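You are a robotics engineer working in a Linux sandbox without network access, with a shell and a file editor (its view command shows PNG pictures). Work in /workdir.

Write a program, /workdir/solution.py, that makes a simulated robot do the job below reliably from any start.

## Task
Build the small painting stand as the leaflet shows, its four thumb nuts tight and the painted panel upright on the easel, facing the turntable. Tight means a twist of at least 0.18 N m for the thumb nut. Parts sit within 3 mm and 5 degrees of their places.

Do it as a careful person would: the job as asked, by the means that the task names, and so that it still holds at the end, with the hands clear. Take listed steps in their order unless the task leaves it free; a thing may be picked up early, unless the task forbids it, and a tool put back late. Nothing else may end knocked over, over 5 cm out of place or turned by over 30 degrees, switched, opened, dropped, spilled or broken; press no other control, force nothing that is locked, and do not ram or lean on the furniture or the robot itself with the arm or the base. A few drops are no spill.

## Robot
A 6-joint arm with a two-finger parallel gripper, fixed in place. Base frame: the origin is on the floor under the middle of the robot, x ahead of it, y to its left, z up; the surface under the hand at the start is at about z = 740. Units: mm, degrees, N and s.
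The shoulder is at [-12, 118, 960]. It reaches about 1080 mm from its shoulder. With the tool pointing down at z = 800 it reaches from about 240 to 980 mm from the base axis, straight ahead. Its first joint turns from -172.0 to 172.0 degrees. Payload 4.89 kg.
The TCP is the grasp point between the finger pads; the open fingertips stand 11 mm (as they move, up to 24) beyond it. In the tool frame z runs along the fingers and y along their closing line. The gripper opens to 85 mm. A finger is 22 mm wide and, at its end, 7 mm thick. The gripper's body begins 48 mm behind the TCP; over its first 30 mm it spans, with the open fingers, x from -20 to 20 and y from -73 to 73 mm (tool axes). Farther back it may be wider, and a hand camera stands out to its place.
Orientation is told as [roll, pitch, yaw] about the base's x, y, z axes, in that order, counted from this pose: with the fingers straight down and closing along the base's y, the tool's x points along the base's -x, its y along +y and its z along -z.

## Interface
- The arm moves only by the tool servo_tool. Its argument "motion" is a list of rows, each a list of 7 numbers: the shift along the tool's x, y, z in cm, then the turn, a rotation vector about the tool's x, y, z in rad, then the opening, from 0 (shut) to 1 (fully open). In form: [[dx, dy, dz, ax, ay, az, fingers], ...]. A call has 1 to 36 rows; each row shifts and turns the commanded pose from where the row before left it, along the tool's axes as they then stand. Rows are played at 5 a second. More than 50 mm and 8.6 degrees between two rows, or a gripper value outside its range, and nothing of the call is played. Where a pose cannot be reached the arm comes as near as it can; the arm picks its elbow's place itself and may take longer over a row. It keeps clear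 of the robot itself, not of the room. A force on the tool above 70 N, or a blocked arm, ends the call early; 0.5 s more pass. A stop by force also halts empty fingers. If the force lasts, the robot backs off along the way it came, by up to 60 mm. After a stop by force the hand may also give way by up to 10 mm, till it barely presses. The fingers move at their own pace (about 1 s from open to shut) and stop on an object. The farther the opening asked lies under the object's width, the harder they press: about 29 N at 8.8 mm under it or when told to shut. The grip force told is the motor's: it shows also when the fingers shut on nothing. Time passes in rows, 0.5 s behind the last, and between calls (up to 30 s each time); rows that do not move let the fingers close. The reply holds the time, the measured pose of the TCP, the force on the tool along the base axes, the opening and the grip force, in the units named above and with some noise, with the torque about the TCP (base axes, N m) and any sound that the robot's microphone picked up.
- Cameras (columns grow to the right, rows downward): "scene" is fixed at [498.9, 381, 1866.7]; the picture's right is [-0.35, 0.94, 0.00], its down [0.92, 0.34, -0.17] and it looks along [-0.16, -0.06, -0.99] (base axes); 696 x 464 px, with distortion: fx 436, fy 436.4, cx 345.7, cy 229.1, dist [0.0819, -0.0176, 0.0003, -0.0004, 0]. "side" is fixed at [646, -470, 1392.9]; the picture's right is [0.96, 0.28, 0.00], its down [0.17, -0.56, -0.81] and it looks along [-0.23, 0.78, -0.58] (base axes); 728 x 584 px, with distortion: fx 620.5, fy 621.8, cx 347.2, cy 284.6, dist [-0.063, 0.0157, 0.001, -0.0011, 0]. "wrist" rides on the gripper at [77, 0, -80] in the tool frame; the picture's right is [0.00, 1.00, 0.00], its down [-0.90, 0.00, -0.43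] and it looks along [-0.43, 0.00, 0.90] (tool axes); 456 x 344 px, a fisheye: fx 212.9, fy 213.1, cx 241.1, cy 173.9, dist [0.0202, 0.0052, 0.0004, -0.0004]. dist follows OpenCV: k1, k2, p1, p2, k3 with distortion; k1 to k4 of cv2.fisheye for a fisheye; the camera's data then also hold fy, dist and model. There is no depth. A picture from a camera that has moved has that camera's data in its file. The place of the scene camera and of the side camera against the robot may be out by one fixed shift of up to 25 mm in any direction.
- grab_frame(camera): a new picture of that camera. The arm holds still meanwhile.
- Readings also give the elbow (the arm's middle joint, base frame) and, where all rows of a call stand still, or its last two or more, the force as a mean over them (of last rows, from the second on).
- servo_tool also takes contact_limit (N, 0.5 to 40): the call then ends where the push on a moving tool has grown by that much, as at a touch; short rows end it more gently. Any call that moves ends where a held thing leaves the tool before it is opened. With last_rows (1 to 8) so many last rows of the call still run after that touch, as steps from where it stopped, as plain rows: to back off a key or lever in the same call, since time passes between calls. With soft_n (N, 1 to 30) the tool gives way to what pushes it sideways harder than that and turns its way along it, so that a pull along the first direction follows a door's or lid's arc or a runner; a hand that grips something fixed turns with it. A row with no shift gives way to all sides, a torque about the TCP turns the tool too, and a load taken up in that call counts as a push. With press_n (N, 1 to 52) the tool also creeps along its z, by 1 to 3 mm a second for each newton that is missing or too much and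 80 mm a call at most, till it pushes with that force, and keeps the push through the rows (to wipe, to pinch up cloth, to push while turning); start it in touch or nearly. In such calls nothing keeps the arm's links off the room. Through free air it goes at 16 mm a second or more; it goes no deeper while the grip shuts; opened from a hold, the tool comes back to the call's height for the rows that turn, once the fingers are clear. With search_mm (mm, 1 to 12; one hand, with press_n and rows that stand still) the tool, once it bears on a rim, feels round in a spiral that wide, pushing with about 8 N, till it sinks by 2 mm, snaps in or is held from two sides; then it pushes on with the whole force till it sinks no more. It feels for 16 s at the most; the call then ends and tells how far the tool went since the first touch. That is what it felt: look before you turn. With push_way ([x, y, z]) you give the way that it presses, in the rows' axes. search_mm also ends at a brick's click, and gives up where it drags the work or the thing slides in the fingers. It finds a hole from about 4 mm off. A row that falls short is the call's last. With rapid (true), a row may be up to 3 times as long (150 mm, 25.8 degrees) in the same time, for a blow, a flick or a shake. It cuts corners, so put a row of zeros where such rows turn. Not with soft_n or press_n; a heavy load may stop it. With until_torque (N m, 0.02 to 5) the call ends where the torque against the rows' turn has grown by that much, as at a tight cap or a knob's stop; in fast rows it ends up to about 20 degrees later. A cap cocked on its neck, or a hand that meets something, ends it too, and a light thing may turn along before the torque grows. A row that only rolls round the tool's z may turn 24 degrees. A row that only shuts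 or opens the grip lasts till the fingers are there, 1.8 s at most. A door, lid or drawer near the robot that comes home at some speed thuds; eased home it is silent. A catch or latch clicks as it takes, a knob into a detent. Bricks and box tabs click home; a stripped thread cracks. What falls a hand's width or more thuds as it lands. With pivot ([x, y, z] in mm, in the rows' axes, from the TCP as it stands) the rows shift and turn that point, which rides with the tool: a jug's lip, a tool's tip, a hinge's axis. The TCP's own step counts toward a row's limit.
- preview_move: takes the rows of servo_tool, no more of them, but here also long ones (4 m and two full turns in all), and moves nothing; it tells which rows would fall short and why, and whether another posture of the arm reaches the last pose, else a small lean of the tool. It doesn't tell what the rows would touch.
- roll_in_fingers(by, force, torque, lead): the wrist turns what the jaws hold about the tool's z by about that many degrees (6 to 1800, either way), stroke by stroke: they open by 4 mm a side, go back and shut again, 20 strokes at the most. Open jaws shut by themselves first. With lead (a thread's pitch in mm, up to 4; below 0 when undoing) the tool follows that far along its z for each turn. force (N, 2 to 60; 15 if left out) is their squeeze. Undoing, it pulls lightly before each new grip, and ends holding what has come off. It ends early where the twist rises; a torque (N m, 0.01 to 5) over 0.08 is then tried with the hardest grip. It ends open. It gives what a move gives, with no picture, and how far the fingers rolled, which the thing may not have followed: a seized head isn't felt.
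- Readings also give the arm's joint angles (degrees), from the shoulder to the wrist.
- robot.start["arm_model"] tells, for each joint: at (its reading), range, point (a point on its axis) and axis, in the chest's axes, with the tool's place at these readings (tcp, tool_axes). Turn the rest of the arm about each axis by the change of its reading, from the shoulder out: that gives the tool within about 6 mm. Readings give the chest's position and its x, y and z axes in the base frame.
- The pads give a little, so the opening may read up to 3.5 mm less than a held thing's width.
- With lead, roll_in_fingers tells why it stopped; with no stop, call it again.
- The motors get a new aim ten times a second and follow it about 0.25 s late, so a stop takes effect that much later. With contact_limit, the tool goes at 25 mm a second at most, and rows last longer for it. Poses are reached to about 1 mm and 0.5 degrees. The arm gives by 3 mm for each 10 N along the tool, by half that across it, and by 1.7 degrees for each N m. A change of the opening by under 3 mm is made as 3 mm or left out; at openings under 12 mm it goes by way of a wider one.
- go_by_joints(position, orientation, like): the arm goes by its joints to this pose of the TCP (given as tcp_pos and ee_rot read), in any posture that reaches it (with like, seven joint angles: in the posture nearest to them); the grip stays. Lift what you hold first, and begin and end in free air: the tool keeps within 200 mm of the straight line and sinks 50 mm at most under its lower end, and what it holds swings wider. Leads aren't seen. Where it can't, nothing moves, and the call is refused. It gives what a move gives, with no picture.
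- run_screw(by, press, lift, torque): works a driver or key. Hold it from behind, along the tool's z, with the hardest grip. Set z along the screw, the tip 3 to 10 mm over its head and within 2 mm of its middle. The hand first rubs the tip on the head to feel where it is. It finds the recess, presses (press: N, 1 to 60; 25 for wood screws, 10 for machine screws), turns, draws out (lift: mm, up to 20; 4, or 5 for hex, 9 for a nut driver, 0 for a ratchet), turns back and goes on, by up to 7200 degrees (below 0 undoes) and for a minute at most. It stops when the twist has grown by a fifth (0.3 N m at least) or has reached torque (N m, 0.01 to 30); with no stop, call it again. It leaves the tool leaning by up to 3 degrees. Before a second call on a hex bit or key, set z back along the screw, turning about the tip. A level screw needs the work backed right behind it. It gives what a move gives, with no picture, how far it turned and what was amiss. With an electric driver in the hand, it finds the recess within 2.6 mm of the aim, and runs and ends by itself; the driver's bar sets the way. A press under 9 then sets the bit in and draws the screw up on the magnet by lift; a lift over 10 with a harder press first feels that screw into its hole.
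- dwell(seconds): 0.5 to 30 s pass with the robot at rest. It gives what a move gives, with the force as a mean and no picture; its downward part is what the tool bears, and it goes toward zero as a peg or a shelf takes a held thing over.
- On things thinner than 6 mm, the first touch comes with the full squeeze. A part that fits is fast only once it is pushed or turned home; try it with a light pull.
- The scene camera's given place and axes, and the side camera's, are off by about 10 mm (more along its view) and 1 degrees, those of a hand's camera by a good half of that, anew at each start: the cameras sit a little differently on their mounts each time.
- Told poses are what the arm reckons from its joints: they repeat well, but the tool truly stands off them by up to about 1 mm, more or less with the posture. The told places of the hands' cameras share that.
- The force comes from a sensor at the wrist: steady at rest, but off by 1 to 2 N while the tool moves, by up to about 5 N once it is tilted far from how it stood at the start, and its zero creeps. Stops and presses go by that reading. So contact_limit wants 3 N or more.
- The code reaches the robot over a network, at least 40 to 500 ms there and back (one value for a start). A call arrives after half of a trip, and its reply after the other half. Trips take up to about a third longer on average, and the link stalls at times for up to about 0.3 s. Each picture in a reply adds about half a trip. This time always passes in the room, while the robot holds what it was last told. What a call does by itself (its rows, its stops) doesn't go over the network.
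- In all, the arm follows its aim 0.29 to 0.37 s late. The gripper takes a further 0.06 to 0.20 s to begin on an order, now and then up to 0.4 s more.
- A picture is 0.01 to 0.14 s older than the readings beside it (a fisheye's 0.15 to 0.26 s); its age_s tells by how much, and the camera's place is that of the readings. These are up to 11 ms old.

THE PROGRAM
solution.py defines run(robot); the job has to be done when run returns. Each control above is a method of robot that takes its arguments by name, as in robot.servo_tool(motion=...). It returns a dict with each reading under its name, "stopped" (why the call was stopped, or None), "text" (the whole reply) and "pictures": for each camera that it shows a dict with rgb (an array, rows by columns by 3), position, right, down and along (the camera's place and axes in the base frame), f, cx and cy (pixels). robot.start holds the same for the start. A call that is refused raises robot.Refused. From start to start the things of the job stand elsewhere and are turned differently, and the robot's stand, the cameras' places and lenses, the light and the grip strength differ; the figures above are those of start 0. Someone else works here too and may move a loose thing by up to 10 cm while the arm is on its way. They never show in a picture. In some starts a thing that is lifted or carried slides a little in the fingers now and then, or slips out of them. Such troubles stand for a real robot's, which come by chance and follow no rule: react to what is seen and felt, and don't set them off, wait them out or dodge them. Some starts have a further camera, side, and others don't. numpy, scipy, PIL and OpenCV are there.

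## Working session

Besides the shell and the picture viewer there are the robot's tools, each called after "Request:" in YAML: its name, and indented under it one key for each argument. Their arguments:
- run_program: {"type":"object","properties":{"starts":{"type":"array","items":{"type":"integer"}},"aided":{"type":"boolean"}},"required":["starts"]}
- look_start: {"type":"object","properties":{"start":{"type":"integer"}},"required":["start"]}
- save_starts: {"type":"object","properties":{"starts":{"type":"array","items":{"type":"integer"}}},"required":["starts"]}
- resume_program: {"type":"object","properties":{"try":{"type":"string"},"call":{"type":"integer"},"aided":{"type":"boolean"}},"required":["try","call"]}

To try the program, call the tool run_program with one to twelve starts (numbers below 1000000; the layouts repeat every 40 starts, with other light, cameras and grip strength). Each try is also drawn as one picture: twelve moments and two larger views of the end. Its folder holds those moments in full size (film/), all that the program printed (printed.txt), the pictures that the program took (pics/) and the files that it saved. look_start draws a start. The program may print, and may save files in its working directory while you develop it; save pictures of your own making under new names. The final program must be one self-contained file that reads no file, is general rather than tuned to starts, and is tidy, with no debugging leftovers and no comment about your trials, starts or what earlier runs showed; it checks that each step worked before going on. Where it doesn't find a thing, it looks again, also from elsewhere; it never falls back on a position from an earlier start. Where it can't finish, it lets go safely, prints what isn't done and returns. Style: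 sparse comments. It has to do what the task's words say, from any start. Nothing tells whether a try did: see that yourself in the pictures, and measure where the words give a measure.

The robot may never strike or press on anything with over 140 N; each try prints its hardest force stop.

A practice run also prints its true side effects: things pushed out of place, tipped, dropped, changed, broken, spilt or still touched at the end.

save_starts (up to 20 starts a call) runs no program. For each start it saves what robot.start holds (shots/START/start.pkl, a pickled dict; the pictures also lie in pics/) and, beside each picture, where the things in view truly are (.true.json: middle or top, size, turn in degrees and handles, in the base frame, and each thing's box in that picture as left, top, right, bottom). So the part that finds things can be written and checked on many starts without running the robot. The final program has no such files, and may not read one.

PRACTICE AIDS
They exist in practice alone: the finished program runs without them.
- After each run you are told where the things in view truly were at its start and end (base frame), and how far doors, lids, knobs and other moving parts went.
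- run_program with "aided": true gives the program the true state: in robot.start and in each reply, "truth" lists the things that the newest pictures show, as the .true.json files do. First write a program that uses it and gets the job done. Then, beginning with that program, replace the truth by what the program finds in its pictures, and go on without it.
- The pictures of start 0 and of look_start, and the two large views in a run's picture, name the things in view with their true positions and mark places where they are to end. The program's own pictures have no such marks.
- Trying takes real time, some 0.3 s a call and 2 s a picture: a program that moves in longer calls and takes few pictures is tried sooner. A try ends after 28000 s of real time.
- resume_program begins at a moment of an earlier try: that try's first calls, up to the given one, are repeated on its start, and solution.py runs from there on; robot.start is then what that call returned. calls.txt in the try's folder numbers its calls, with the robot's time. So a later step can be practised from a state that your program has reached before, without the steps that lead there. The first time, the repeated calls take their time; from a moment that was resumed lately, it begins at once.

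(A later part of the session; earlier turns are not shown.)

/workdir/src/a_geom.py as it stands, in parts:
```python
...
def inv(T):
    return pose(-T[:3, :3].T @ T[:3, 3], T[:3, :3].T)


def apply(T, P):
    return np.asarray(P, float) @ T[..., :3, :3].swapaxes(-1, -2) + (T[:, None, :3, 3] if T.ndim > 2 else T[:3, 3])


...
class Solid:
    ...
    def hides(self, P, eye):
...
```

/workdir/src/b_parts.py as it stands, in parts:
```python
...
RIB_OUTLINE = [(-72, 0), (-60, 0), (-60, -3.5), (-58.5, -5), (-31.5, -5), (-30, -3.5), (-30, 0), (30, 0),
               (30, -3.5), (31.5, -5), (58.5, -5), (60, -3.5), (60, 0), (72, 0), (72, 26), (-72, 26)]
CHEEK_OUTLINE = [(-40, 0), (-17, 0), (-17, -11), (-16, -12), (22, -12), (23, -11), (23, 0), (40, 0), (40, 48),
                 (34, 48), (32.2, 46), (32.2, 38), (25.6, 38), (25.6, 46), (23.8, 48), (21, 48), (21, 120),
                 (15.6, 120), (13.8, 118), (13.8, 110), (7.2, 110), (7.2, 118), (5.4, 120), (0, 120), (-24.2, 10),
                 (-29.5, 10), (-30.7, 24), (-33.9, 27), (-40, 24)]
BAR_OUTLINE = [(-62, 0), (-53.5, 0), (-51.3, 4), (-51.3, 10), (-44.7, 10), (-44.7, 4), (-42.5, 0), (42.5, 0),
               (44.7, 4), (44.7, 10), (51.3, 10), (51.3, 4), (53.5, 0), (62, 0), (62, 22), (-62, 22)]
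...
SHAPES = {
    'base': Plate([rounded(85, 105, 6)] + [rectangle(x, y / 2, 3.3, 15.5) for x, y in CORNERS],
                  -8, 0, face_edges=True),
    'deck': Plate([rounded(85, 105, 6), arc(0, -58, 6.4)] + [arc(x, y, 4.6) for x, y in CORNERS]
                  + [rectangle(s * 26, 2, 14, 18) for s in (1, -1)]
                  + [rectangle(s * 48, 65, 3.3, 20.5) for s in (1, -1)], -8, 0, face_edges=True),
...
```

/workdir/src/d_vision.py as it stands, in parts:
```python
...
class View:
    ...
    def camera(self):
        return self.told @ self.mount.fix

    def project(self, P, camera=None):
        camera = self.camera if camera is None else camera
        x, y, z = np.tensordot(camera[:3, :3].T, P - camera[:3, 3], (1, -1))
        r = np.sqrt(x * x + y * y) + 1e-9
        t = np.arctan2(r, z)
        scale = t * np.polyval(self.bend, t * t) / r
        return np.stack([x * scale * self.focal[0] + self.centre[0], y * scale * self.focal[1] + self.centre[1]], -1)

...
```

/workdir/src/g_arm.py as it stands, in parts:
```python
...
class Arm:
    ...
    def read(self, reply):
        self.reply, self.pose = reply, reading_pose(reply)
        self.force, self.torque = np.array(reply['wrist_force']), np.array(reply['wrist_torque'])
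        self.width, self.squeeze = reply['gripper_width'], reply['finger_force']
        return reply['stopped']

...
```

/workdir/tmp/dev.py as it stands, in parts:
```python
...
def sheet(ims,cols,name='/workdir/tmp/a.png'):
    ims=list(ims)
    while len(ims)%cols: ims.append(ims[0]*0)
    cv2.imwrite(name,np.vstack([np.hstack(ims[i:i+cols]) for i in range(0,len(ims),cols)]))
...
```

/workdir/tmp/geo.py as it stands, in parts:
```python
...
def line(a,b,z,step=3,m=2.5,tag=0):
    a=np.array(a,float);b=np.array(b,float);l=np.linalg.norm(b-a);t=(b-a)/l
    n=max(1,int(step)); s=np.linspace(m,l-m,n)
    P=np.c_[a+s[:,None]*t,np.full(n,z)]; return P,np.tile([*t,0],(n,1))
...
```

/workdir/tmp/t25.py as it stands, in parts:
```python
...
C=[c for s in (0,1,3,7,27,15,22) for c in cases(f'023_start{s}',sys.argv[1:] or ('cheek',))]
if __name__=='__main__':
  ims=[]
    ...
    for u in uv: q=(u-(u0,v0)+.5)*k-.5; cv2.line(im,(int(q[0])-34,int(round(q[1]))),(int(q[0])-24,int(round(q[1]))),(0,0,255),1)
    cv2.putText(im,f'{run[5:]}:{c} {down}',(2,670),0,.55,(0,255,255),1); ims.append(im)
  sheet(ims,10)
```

View /workdir/tmp/a.png

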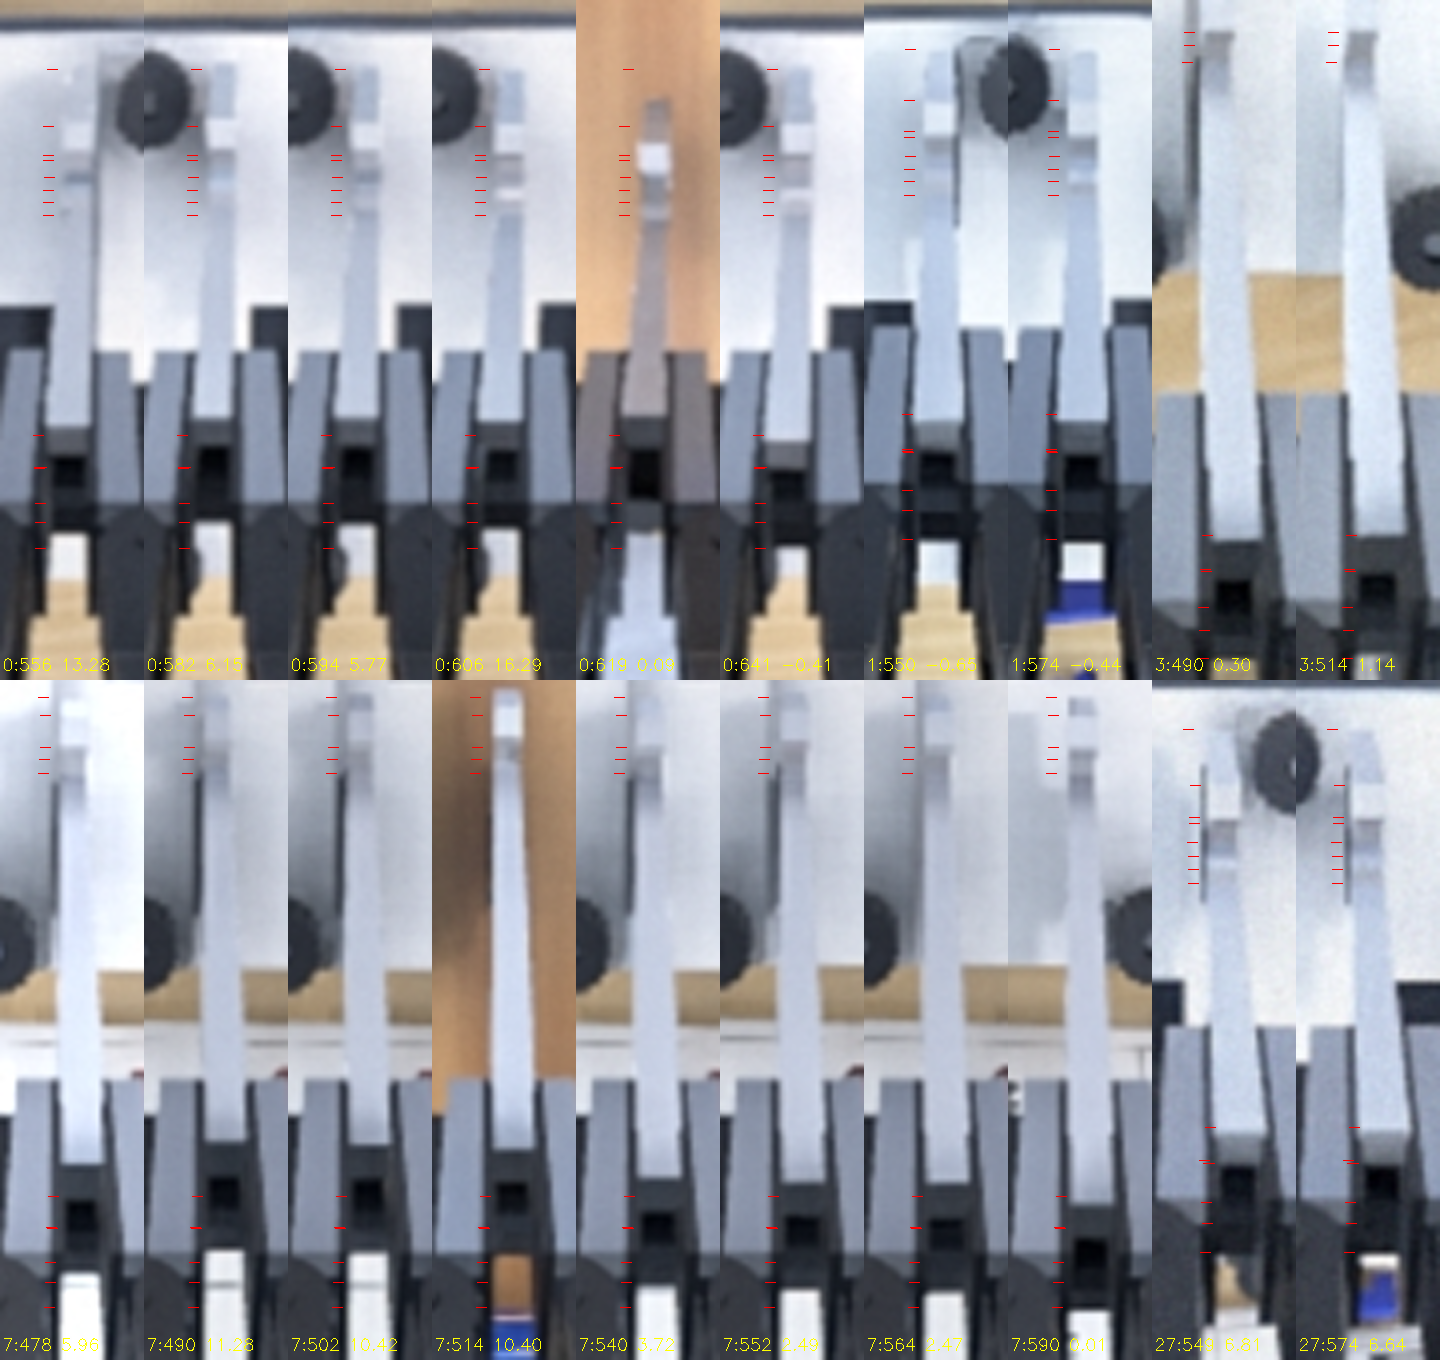

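```bash
cd /workdir && cat > tmp/t26.py <<'E'
import sys; sys.argv[1:]=['rib','bar']
exec(open('/workdir/tmp/t25.py').read().split("if __name__")[0])
ims=[]
C=[c for c in C if c[0][5:] in ('0','7','15','3')]
for run,c,kind,n,v,hold,down in C[:16]:
    T=v.tool@hold; loop=np.array({'cheek':CHEEK_OUTLINE,'rib':RIB_OUTLINE,'bar':BAR_OUTLINE}[kind],float)
    P=np.c_[loop,np.zeros(len(loop))]@SHAPES[kind].axes
    eye=apply(inv(T),v.camera[:3,3]); P=P[~SHAPES[kind].hides(P,eye*np.abs(1-np.abs(SHAPES[kind].axes[2])))]
    uv=v.project(apply(T,P)); k=3; u0=int(uv[:,0].mean())-15; v0=30
    im=cv2.resize(v.rgb[v0:v0+300,u0:u0+30,::-1],None,fx=k,fy=k,interpolation=cv2.INTER_CUBIC)
    for u in uv: q=(u-(u0,v0)+.5)*k-.5; cv2.line(im,(int(q[0])-34,int(round(q[1]))),(int(q[0])-20,int(round(q[1]))),(0,0,255),1)
    cv2.putText(im,f'{run[5:]}:{c}',(2,870),0,.5,(0,255,255),1);cv2.putText(im,f'{down}',(2,890),0,.5,(0,255,255),1); ims.append(im)
sheet(ims,16)
E
python3 tmp/t26.py
```

```text
(no output)
```

View /workdir/tmp/a.png

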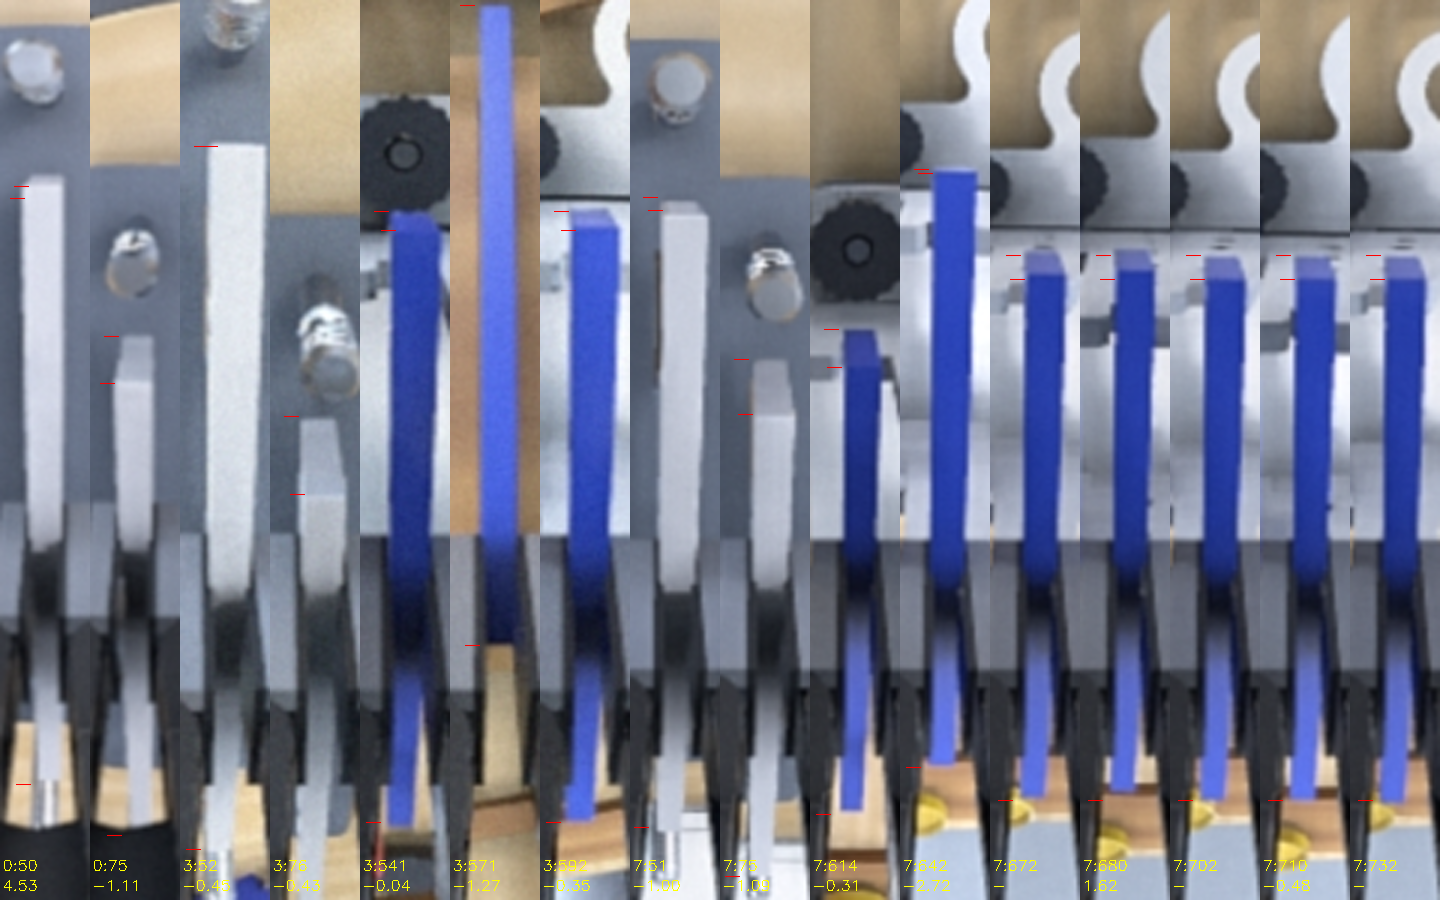

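```bash
cd /workdir && wc -l src/*.py && cat build.sh go.sh tmp/harness.py
```

```text
  235 src/a_geom.py
   11 src/a_zdebug.py
   50 src/b_parts.py
   46 src/base0.py
   95 src/c_hand.py
   42 src/cam0.py
  245 src/d_vision.py
   71 src/e_scan.py
   60 src/f_room.py
  161 src/g_arm.py
  189 src/h_survey.py
  198 src/i_grips.py
   13 src/j_steps.py
  251 src/k_work.py
  205 src/m_job.py
 1872 total
#!/bin/sh
# ./build.sh [extra file]  -> solution.py
cd /workdir
cat src/[a-y]_*.py $1 > solution.py
python3 -m py_compile solution.py
#!/bin/sh
# ./go.sh FROM UPTO [extra]
cd /workdir
( echo "FROM,UPTO=$1,$2"; cat tmp/harness.py $3 ) > tmp/h.py
./build.sh tmp/h.py
import pickle,glob,os,traceback
def save(b,name):
    m=b.arm.mount
    pickle.dump(dict(things=[(t.kind,t.pose,[k for k,s in enumerate(STEPS) if s is t.seat]) for t in b.room.things],table=b.room.table,spots=b.room.spots,
      mount=(m.offsets,m.fix,m.doubt,m.gain),aim=b.arm.aim,opening=b.arm.opening,call=CLOCK[1]),open(name,'wb'))
def load(b,name):
    d=pickle.load(open(name,'rb')); m=b.arm.mount; m.offsets,m.fix,m.doubt,m.gain=d['mount']
    b.room.table,b.room.spots,b.arm.aim,b.arm.opening=d['table'],d['spots'],d['aim'],d['opening']
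    for k,T,s in d['things']: b.room.add(k,T).seat=STEPS[s[0]] if s else None
    CLOCK[1]=d['call']
class Spy:
    def __init__(s,r): s.r=r; s.start=r.start; s.Refused=r.Refused
    def __getattr__(s,n):
        def f(**k):
            o=getattr(s.r,n)(**k); CLOCK[1]+=1; CLOCK[0]=o.get('time',CLOCK[0])
            if 'sound' in o.get('text','') or 'heard' in o.get('text',''): note('SOUND',said(o))
            return o
        return f
JOBS=list(range(8))+['t']+list(range(8,16))+['r']
def run(robot):
    b=Builder(Spy(robot))
    if FROM: load(b,f'/workdir/runs/{FROM[0]}/ck{FROM[1]}.pkl')
    else: b.survey(); save(b,'ck0.pkl'); note('CK',0)
    for k in range(FROM[1] if FROM else 0,UPTO):
        j=JOBS[k]; note('STEP',k,j if j in ('t','r') else STEPS[j].kind)
        try:
            if j=='t': b.tighten()
            elif j=='r': b.attempt(b.review)
            else: b.attempt(b.fit_part,STEPS[j])
        except Trouble as e: note('GIVE UP',e); print('trouble',k,e); break
        b.arm.feel(); save(b,f'ck{k+1}.pkl'); note('CK',k+1,'cpu',time.process_time())
```

```bash
cd /workdir && cat src/k_work.py
```

```text
# ---------------------------------------------------------------- looking, picking and placing

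TABLE, TALLEST = 740, 190
SURE, TRUST = 0.6, 0.5
SWEEPS = ((640, 300, 90), (560, 280, 0), (720, 280, -90))


class Worker:
    def __init__(self, robot):
        self.arm = Arm(robot)
        self.room = Room(TABLE)
        self.held = self.hold = self.held_width = self.origin = None

    def points(self, opening=None):
        if self.held:
            return np.vstack([hand_skin(self.arm.width), apply(self.hold, self.held.shape.P)])
        return hand_skin(opening or self.arm.width)

    def obstacles(self):
        return Obstacles(self.room.solids(self.held), self.room.table)

    def travel(self, goal, opening=None, obstacles=None):
        """Goes to the goal by a clear way; empty fingers arrive with the given opening."""
        arm, opening = self.arm, None if self.held else opening
        arm.renew_aim()
        if opening and opening < arm.width - 2:
            arm.set_fingers(opening)
        path = arm.route(arm.aim, goal, self.points(), obstacles or self.obstacles())
        if not path:
            raise Trouble('there is no clear way')
        if arm.move(*path, step=48, rest=2):
            raise Trouble('the hand met something on its way')
        if opening and opening > arm.width + 2:
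            arm.set_fingers(opening)
        if self.held and arm.width < self.held_width - min(3.0, 0.7 * self.held_width):
            raise Slipped('it slipped out of the fingers')

    def sweep(self, azimuth, radius, height, roll):
        """Pictures of the whole work area, from above all that stands there."""
        views = []
        for offset in sorted(np.linspace(-41, 49, 8), reverse=heading(self.arm.aim[:3, 3]) >= azimuth - 10):
            self.travel(from_polar((radius, azimuth + offset, self.room.table + height, 0, 0, roll)), FULL_OPEN)
            views.append(self.arm.look())
        return views

    def survey(self):
        arm, room = self.arm, self.room
        room.things.clear()
        azimuth, above = heading(arm.pose[:3, 3]), Obstacles([], room.table + TALLEST)
        for offset in (0, -30, 30, -60, 60, None):
            view = arm.look()
            peaks = Chart([view], view.tool[:3, 3], 600, 4.0).peaks('base', UPRIGHT, room.table + 3, 3)
            fits = [Fit('base', T, [view], (15, 15, 15, 1.5, 1.5, 5), (8, 5, 3, 2)) for _, T in peaks]
            fits = [fit for fit in fits if fit.edge * min(1, fit.count / 280) > 0.8]
            if fits:
                break
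            if offset is None:
                raise Trouble('the base plate is not to be seen')
            self.travel(from_polar((640, azimuth + offset, room.table + 420, 0, 8, 0)), obstacles=above)
        base = best(fits).pose
        azimuth = heading(base[:3, 3])
        views = self.sweep(azimuth, *SWEEPS[0])
        for yaw, slant in ((70, 55), (20, 5), (-50, 50), (-110, 10), (-170, 35)):
            T = arm.viewpoint(base[:3, 3], azimuth + yaw, slant, (350 - slant) / np.cos(np.radians(slant)))
            if arm.route(arm.aim, T, self.points(), above):
                self.travel(T, obstacles=above)
                views.append(arm.look())
        take_stock(room, views, base)
        base, close = room.all('base')[0], []
        for _ in range(3):
            close.append(self.look_at('base', base.pose, close, base, distance=160))
        bodies = [(thing.kind, thing.pose) for thing in room.all('base', 'deck')]
        note('fix', arm.mount.fix, base.pose)  #D
        base.pose = levelled(calibrate(arm.mount, bodies, views + close)[0][0])
        note('fix', arm.mount.fix, base.pose)  #D

    def look_at(self, kind, T, earlier, *without, distance=None):
        """A close picture of the part at T, from another side than the earlier ones."""
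        arm, shape, obstacles = self.arm, SHAPES[kind], self.obstacles()
        target, P, options = apply(T, shape.middle), apply(T, shape.P[::len(shape.P) // 24]), []
        for yaw, slant, far in itertools.product(range(0, 360, 30), (14, 28, 42), (1, 1.3, 1.7, 2.2)):
            U = arm.viewpoint(target, yaw, slant, far * (distance or 150 + shape.radius))
            eye = (U @ CAMERA)[:3, 3]
            parallax = min([angle(eye - target, view.camera[:3, 3] - target) for view in earlier], default=50)
            options.append((apart(arm.aim, U)[1] / 100 + 2 * far + 4 * ramp(parallax, 50, 10), U, eye))
        options.sort(key=lambda option: option[0])
        hand = np.vstack([self.points(FULL_OPEN), hand_skin(20)])
        for allowed in (0.15, 0.5, 1):
            for _, U, eye in options:
                if arm.clearance(U, hand, obstacles) < 22:
                    continue
                hidden = np.any([other.hides(apply(inv(V), P), apply(inv(V), eye))
                                 for other, V in self.room.solids(self.held, *without)], axis=0)
                if hidden.mean() <= allowed and arm.route(arm.aim, U, self.points(), obstacles):
                    self.travel(U, FULL_OPEN)
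                    return arm.look()
        raise Trouble('it cannot be seen from anywhere')

    def inspect(self, thing):
        """Looks for the loose part where it is thought to be and round there; true if it is found."""
        views = [self.look_at(thing.kind, thing.pose, [], thing)]
        for _ in range(3):
            views.append(self.look_at(thing.kind, thing.pose, views, thing))
            fit, before = identify(self.room, thing, views), thing.middle
            note('inspect', thing.kind, fit)  #D
            if not fit or fit.score < 0.3:
                break
            thing.pose = painted_first(fit.pose, views) if thing.kind == 'panel' else fit.pose
            if np.linalg.norm(thing.middle - before) > 30:
                views = [self.look_at(thing.kind, thing.pose, [], thing)]
            elif fit.score > SURE:
                return True
        return False

    def search(self, kind):
        """Looks over the whole table again and enters the likely places of a part, one by one."""
        room = self.room
        middle = room.all('base')[0].middle
        for sweep in SWEEPS:
            chart = Chart(self.sweep(heading(middle), *sweep), unit(middle * (1, 1, 0)) * 580, 620, 2.5)
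            tried = []
            for fit in find_loose(room, chart, kind, 5 + len(room.all(kind))):
                p = apply(fit.pose, SHAPES[kind].middle)
                if len(tried) < 4 and fit.score > 0.35 and all(np.linalg.norm(p - q) > 40 for q in tried) and not intrudes(room, fit):
                    tried.append(p)
                    note('candidate', kind, fit)  #D
                    yield room.add(kind, fit.pose)

    def find(self, kind):
        """A loose part of the kind, seen from close by; the one with the most room above it comes first."""
        def awkward(thing):
            return thing.tries, -Obstacles(self.room.solids(thing)).gap(thing.middle[None] + (0, 0, 90), 90)

        known = sorted((thing for thing in self.room.all(kind) if not thing.seat), key=awkward)
        for thing in itertools.chain(known, self.search(kind)):
            if np.hypot(*thing.middle[:2]) < 1080 and self.inspect(thing):
                return thing
            self.room.things.remove(thing)
        raise Lost('it is not to be found')

    def pick(self, thing, plan):
        arm, grip = self.arm, plan.grip
        self.travel(backed(plan.pick @ grip.pose), plan.pick_opening)
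        fit = Fit(thing.kind, plan.pick, [arm.look()], (1, 1, 0.3, 0.1, 0.1, 0.01 if thing.shape.round else 0.5),
                  others=self.room.solids(thing))
        note('pick', fit, plan.cost, grip.pose)  #D
        if fit.count > 20 and fit.score < 0.45:
            raise Trouble('it is no longer where it was')
        T = between(plan.pick, fit.pose, TRUST) @ grip.pose
        if (arm.move(backed(T, 30), contact_limit=10) or arm.move(backed(T, 6), contact_limit=8)
                or arm.move(T, step=2, contact_limit=8, rest=1)):
            note('touch', to_twist(inv(T) @ arm.pose), arm.force)  #D
            if apart(arm.pose, T)[0] > 3:
                thing.bad_grips.append(T)
                arm.move(backed(T), rest=2)
                raise Trouble('the fingers met something')
        arm.set_fingers(0)
        arm.play([arm.row()] * 2)
        note('grip', arm.width, arm.squeeze, arm.force, to_twist(inv(T) @ arm.pose))  #D
        if not -3.8 < arm.width - grip.width < 1.5:
            thing.bad_grips.append(T)
            arm.set_fingers(max(plan.pick_opening, arm.width + 6))
            arm.move(backed(T), rest=2)
            raise Trouble('the grip missed it')
        error = to_twist(inv(arm.pose) @ T) * (1, 0, 1, 0, 1, 0)
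        self.held, self.hold, self.held_width = thing, from_twist(error) @ inv(grip.pose), arm.width
        self.origin = fit.pose, plan.pick_opening
        arm.move(shifted(T, 15 * upward(plan.pick)), step=8)
        arm.move(shifted(T, 35 * upward(plan.pick)))

    def measure_hold(self, view):
        """Finds how the part really sits in the fingers; it may have slid or swung there."""
        kind, pads = self.held.kind, view.tool @ pose((0, 0, 16))

        def fitted(slide, swing, sigma=(1.5, 0.7, 1.5, 0.3, 2, 0.4)):
            T = pads @ pose((0, 0, slide), turn(Y, swing)) @ inv(pads) @ view.tool @ self.hold
            return Fit(kind, T, [view], sigma, (6, 4, 3, 2, 1.5), about=pads)

        fit, free = fitted(0, 0, (1, 0.7, 0.03, 0.1, 0.2, 0.3)), fitted(0, 0)
        note('hold', fit, free)  #D
        if free.edge < 0.75:
            free = max([free] + [fitted(slide, swing) for slide in (0, 4, 8) for swing in (0, -6, 6, -14, 14)],
                       key=lambda fit: fit.edge)
            note('hold again', free)  #D
        if free.edge > fit.edge + 0.15 or free.edge > 0.7 and max(apart(fit.pose, free.pose)) > 2.5:
            self.hold = inv(view.tool) @ free.pose
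        elif fit.edge > 0.5:
            self.hold = between(self.hold, inv(view.tool) @ fit.pose, 1 if max(abs(fit.change)) > 1.5 else TRUST)

    def lower(self, place, depth, search):
        """Lets the held part down into its place, feeling for the opening where it meets a rim."""
        arm, up = self.arm, upward(place)
        T = place @ inv(self.hold)

        def short():
            return (arm.pose[:3, 3] - T[:3, 3]) @ up

        stopped = arm.move(shifted(T, (depth + 4) * up), contact_limit=8, rest=2)
        note('entry', bool(stopped), short(), to_twist(inv(place) @ arm.pose @ self.hold), arm.force)  #D
        if stopped and short() > depth + 6:
            return False
        stopped = arm.move(shifted(T, -4 * up), step=1.5, contact_limit=6)
        note('down', bool(stopped), short(), to_twist(inv(place) @ arm.pose @ self.hold), arm.force, arm.torque)  #D
        for _ in range(2):
            if short() < 1.8 or not search:
                break
            way = [float(v) for v in -up @ arm.pose[:3, :3]]
            arm.play([arm.row()] * 10, press_n=12, search_mm=search, push_way=way)
            note('search', said(arm.reply), short(), to_twist(inv(place) @ arm.pose @ self.hold), arm.force)  #D
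        return short() < (2 if search else 6)

    def release(self, opening):
        arm, thing = self.arm, self.held
        thing.pose, self.held = arm.pose @ self.hold, None
        arm.set_fingers(opening)
        arm.move(backed(arm.aim), rest=2)

    def hover(self, place, depth):
        """Carries the held part to just above its place and takes a picture there."""
        self.travel(shifted(place, (depth + 15) * upward(place)) @ inv(self.hold))
        view = self.arm.look()
        self.measure_hold(view)
        return view

    def set_down(self, place, depth, opening):
        self.hover(place, depth)
        if not self.lower(place, depth, 3 if depth else 0):
            self.arm.move(shifted(self.arm.aim, (depth + 15) * upward(place)), rest=2)
            raise Trouble('it cannot be set down')
        self.release(opening)

    def recover(self, trouble):
        """Leaves the hand empty and in free air."""
        arm = self.arm
        if self.held and not isinstance(trouble, Slipped):
            try:
                return self.set_down(self.origin[0], 14 * (self.held.kind in ('cheek', 'panel')), self.origin[1])
            except Slipped:
                pass
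            except Trouble:
                arm.move(shifted(arm.aim, (self.room.table - apply(arm.aim, self.points())[:, 2].min()) * Z),
                         contact_limit=5)
        if self.held:
            thing, self.held = self.held, None
            thing.pose = arm.pose @ self.hold
            thing.pose = resting(thing.kind, thing.pose[:3, :3], *thing.middle[:2], self.room.floor(thing.middle, thing))
        if arm.opening < arm.width + 2:
            arm.set_fingers(arm.width + 12)
        arm.move(shifted(arm.aim, 50 * Z), contact_limit=15, rest=2)
```

```bash
cd /workdir && cat src/m_job.py
```

```text
# ---------------------------------------------------------------- the job

PITCH, NUT_GRIP, NUT_OPENING = 1.0, 28.4, 36
SNUG, TIGHT = 0.07, 0.26


class Builder(Worker):
    def seat(self, step):
        return self.room.all(step.support)[0].pose @ step.seat

    def follow_stand(self, views, wide=False):
        """Refits the stand's top plate and moves all that is built along with it; true if it is seen."""
        room = self.room
        plate = next((deck for deck in room.all('deck') if deck.seat), room.all('base')[0])
        built = [thing for thing in room.things if thing.seat or thing.kind == 'base']
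        others = room.solids(plate, self.held, *built * wide)
        if self.held:
            others += [(self.held.shape, view.tool @ self.hold) for view in views]
        guesses = [levelled(plate.pose)]
        if wide:
            chart = Chart(views, plate.middle, 300, 3.0)
            guesses += [T if T[:3, 0] @ plate.pose[:3, 0] > 0 else T @ HALF_TURN
                        for _, T in chart.peaks(plate.kind, UPRIGHT, plate.pose[2, 3] - 8, 2)]
        fit = max((Fit(plate.kind, T, views, (2 + 6 * wide, 2 + 6 * wide, 0.5, 0.02, 0.02, 1 + 4 * wide),
                       (9, 7, 5, 3, 2, 1.5) if wide else (2.5, 1.5, 1.5), others) for T in guesses), key=lambda fit: fit.edge)
        note('stand', plate.kind, fit)  #D
        if fit.count < 60:
            return not wide
        if fit.edge < 0.45 + 0.15 * wide or np.linalg.norm(fit.change[:2]) > 1.5 and not wide:
            return False
        change = between(plate.pose, fit.pose, 1 if wide else TRUST) @ inv(plate.pose)
        for thing in built:
            thing.pose = change @ thing.pose
        return True

    def find_stand(self):
        base, views = self.room.all('base')[0], []
        for _ in range(3):
            views.append(self.look_at('base', shifted(base.pose, 30 * Z), views, base, *self.room.all('deck')))
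            if len(views) > 1 and self.follow_stand(views, wide=True):
                return
        raise Trouble('the stand is not to be seen')

    def insert(self, step, plan):
        on_stand = inv(self.seat(step)) @ plan.place
        for search in (3, 4, 6):
            if self.follow_stand([self.hover(self.seat(step) @ on_stand, step.depth)]):
                place = self.seat(step) @ on_stand
                if self.lower(place, step.depth, search):
                    return self.release(plan.place_opening)
                self.arm.move(shifted(self.arm.aim, (step.depth + 15) * upward(place)), step=10, rest=2)
            self.find_stand()
        raise Trouble('it does not go in')

    def confirm(self, thing, step):
        """Looks whether the part sits in its place, and enters it there if it does."""
        views = [self.arm.look()]
        self.follow_stand(views)
        T = self.seat(step)
        for _ in range(3):
            fit = Fit(step.kind, T, views, (2, 2, 1, 1, 1, 0.01 if thing.shape.round else 1),
                      others=self.room.solids(thing))
            note('check', fit, inv(T) @ thing.pose)  #D
            if fit.count > 25 and fit.edge > 0.6 and np.linalg.norm(fit.change[:3]) < 2.5:
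                play = to_twist(inv(T) @ fit.pose) * (1, 1, 0, 0, 0, 1) * (step.kind in ('deck', 'ring'))
                thing.pose, thing.seat = T @ from_twist(np.clip(play, -0.6, 0.6)), step
                return
            views.append(self.look_at(step.kind, T, views, thing))
        raise Trouble('it does not sit in its place')

    def set_aside(self, thing, plan):
        if not plan:
            raise Trouble(f'there is no room to grip the {thing.kind}')
        self.pick(thing, plan)
        self.set_down(plan.place, plan.seat.depth, plan.place_opening)
        if not self.inspect(thing):
            raise Trouble(f'the {thing.kind} is not where it was set down')

    def clear_way(self, step):
        """Sets aside the loose parts that would be hit or covered in this step."""
        place = Obstacles([(SHAPES[step.kind], self.seat(step))])

        def in_the_way(thing):
            P = apply(thing.pose, thing.shape.P)
            return not thing.seat and min(place.gap(P + rise * Z, 9) for rise in range(0, 50, 8)) < 8

        for thing in self.room.all(*STOCK.keys() - {step.kind}):
            if in_the_way(thing) and self.inspect(thing) and in_the_way(thing):
                note('aside', thing.kind)  #D
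                self.set_aside(thing, plan_aside(self.arm, self.room, thing))

    def fit_part(self, step):
        self.clear_way(step)
        thing = self.find(step.kind)
        thing.tries += 1
        if any(max(apart(T, self.seat(step))) < 3 + 5 * thing.shape.round for T in twins(step.kind, thing.pose)):
            try:
                return self.confirm(thing, step)
            except Trouble:
                pass
        for _ in range(4):
            seat = Seat(self.seat(step), step.depth)
            plan = plan_move(self.arm, self.room, thing, seat)
            if plan and plan.seat is seat:
                self.pick(thing, plan)
                self.insert(step, plan)
                return self.confirm(thing, step)
            self.set_aside(thing, plan)
        raise Trouble('no grip suits it')

    def reach_nut(self, nut):
        """Puts the open fingers round a nut on its stud; returns the angle that they are free to turn."""
        arm, skin = self.arm, hand_skin(NUT_OPENING)
        T = tool_pose(apply(nut.pose, (0, 0, NUT_GRIP)), heading(nut.pose[:3, 3]))
        last_joint = arm.linkage.solve(T)[0][5]
        around = Obstacles(self.room.solids(*self.room.all('base', 'deck', 'ring', 'nut', 'rib')))
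        poses = [T @ pose(R=turn(Z, q - last_joint)) for q in range(-160, 161, 5)]
        gaps = [arm.clearance(U, skin, around) for U in poses]
        strokes = [(least, [k for k, _ in run]) for least in (3, 5, 8, 14)
                   for clear, run in itertools.groupby(enumerate(gaps), lambda gap: gap[1] > least) if clear]
        _, stroke = max(strokes, key=lambda s: np.sqrt(s[0]) * (len(s[1]) - 1), default=(0, []))
        if len(stroke) < 4:
            raise Trouble('there is no room to turn it')
        self.travel(backed(poses[stroke[0]], 35), NUT_OPENING)
        if arm.move(poses[stroke[0]], contact_limit=8, rest=1):
            raise Trouble('the fingers met something')
        return 5 * (len(stroke) - 1)

    def gap_under(self, nut):
        return nut.pose[2, 3] - self.seat(nut.seat)[2, 3] + THREAD

    def turn_nut(self, nut, degrees, torque, step):
        """Turns a nut stroke by stroke; returns how far it went and whether it took the torque."""
        arm, stroke = self.arm, min(self.reach_nut(nut), 35 * step)
        start, top, total, firm = arm.aim, nut.pose[2, 3], 0, False
        while total < degrees - 10 and not firm:
            if total:
                arm.play(arm.rolling(-stroke))
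                arm.move(shifted(start, (nut.pose[2, 3] - top) * Z), rest=1)
            arm.set_fingers(0)
            if abs(arm.width - 25) > 3:
                raise Trouble('the fingers missed a nut')
            before = arm.reply['joint angles'][6]
            rows = arm.rolling(min(stroke, degrees - total), step) + [arm.row()]
            firm = 'torque' in (arm.play(rows, until_torque=torque) or '')
            turned = arm.reply['joint angles'][6] - before
            note('turn', turned, arm.force, arm.torque * 10, arm.width) if firm or step < 20 else 0  #D
            if not firm and turned < min(stroke, degrees - total) - 10:
                raise Trouble('the hand could not turn')
            total += turned
            nut.pose = shifted(nut.pose, -Z * min(PITCH * turned / 360, self.gap_under(nut) + 0.5))
            arm.set_fingers(NUT_OPENING)
        arm.aim, arm.aim_known = arm.pose, False
        arm.move(backed(arm.aim, 35), rest=1)
        note('turned', torque, total, firm, self.gap_under(nut))  #D
        return total, firm

    def run_down(self, nut):
        degrees = (self.gap_under(nut) - 0.2) / PITCH * 360
        if degrees > 20 and self.turn_nut(nut, degrees, SNUG, 23)[1] and self.gap_under(nut) > 1.5:
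            raise Trouble('a nut jams on its thread')

    def draw_up(self, nut, torque, step):
        turned, firm = self.turn_nut(nut, 720, torque, step)
        if not firm:
            raise Trouble('a nut does not take the torque')
        return turned

    def tighten(self):
        """Runs all four nuts down and then draws them up crosswise: one alone would lever the deck up."""
        nuts = [nut for k in (4, 7, 5, 6) for nut in self.room.all('nut') if nut.seat is STEPS[k]]
        for nut in nuts:
            self.attempt(self.run_down, nut)
        for nut in nuts:
            self.attempt(self.draw_up, nut, SNUG, 8)
        for round_ in range(5):
            turned = [self.attempt(self.draw_up, nut, TIGHT, 2) for nut in nuts]
            if round_ and max(turned) < 12:
                return
        raise Trouble('the nuts keep giving way')

    def review(self):
        """Looks at the stand from three sides; a part that has left its place counts as loose again."""
        built, views = [thing for thing in self.room.things if thing.seat], []
        for _ in range(3):
            views.append(self.look_at('deck', self.room.all('deck')[0].pose, views, *built, distance=280))
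        self.follow_stand(views)
        for thing in built:
            fit = Fit(thing.kind, thing.pose, views, (3, 3, 2, 2, 2, 0.01 if thing.shape.round else 2),
                      others=self.room.solids(thing))
            note('review', thing.kind, fit)  #D

    def attempt(self, job, *arguments):
        for _ in range(5):
            try:
                return job(*arguments)
            except Trouble as trouble:
                note('TROUBLE', repr(trouble))  #D
                last = trouble
                self.recover(trouble)
                if isinstance(trouble, Lost):
                    break
        raise last
```

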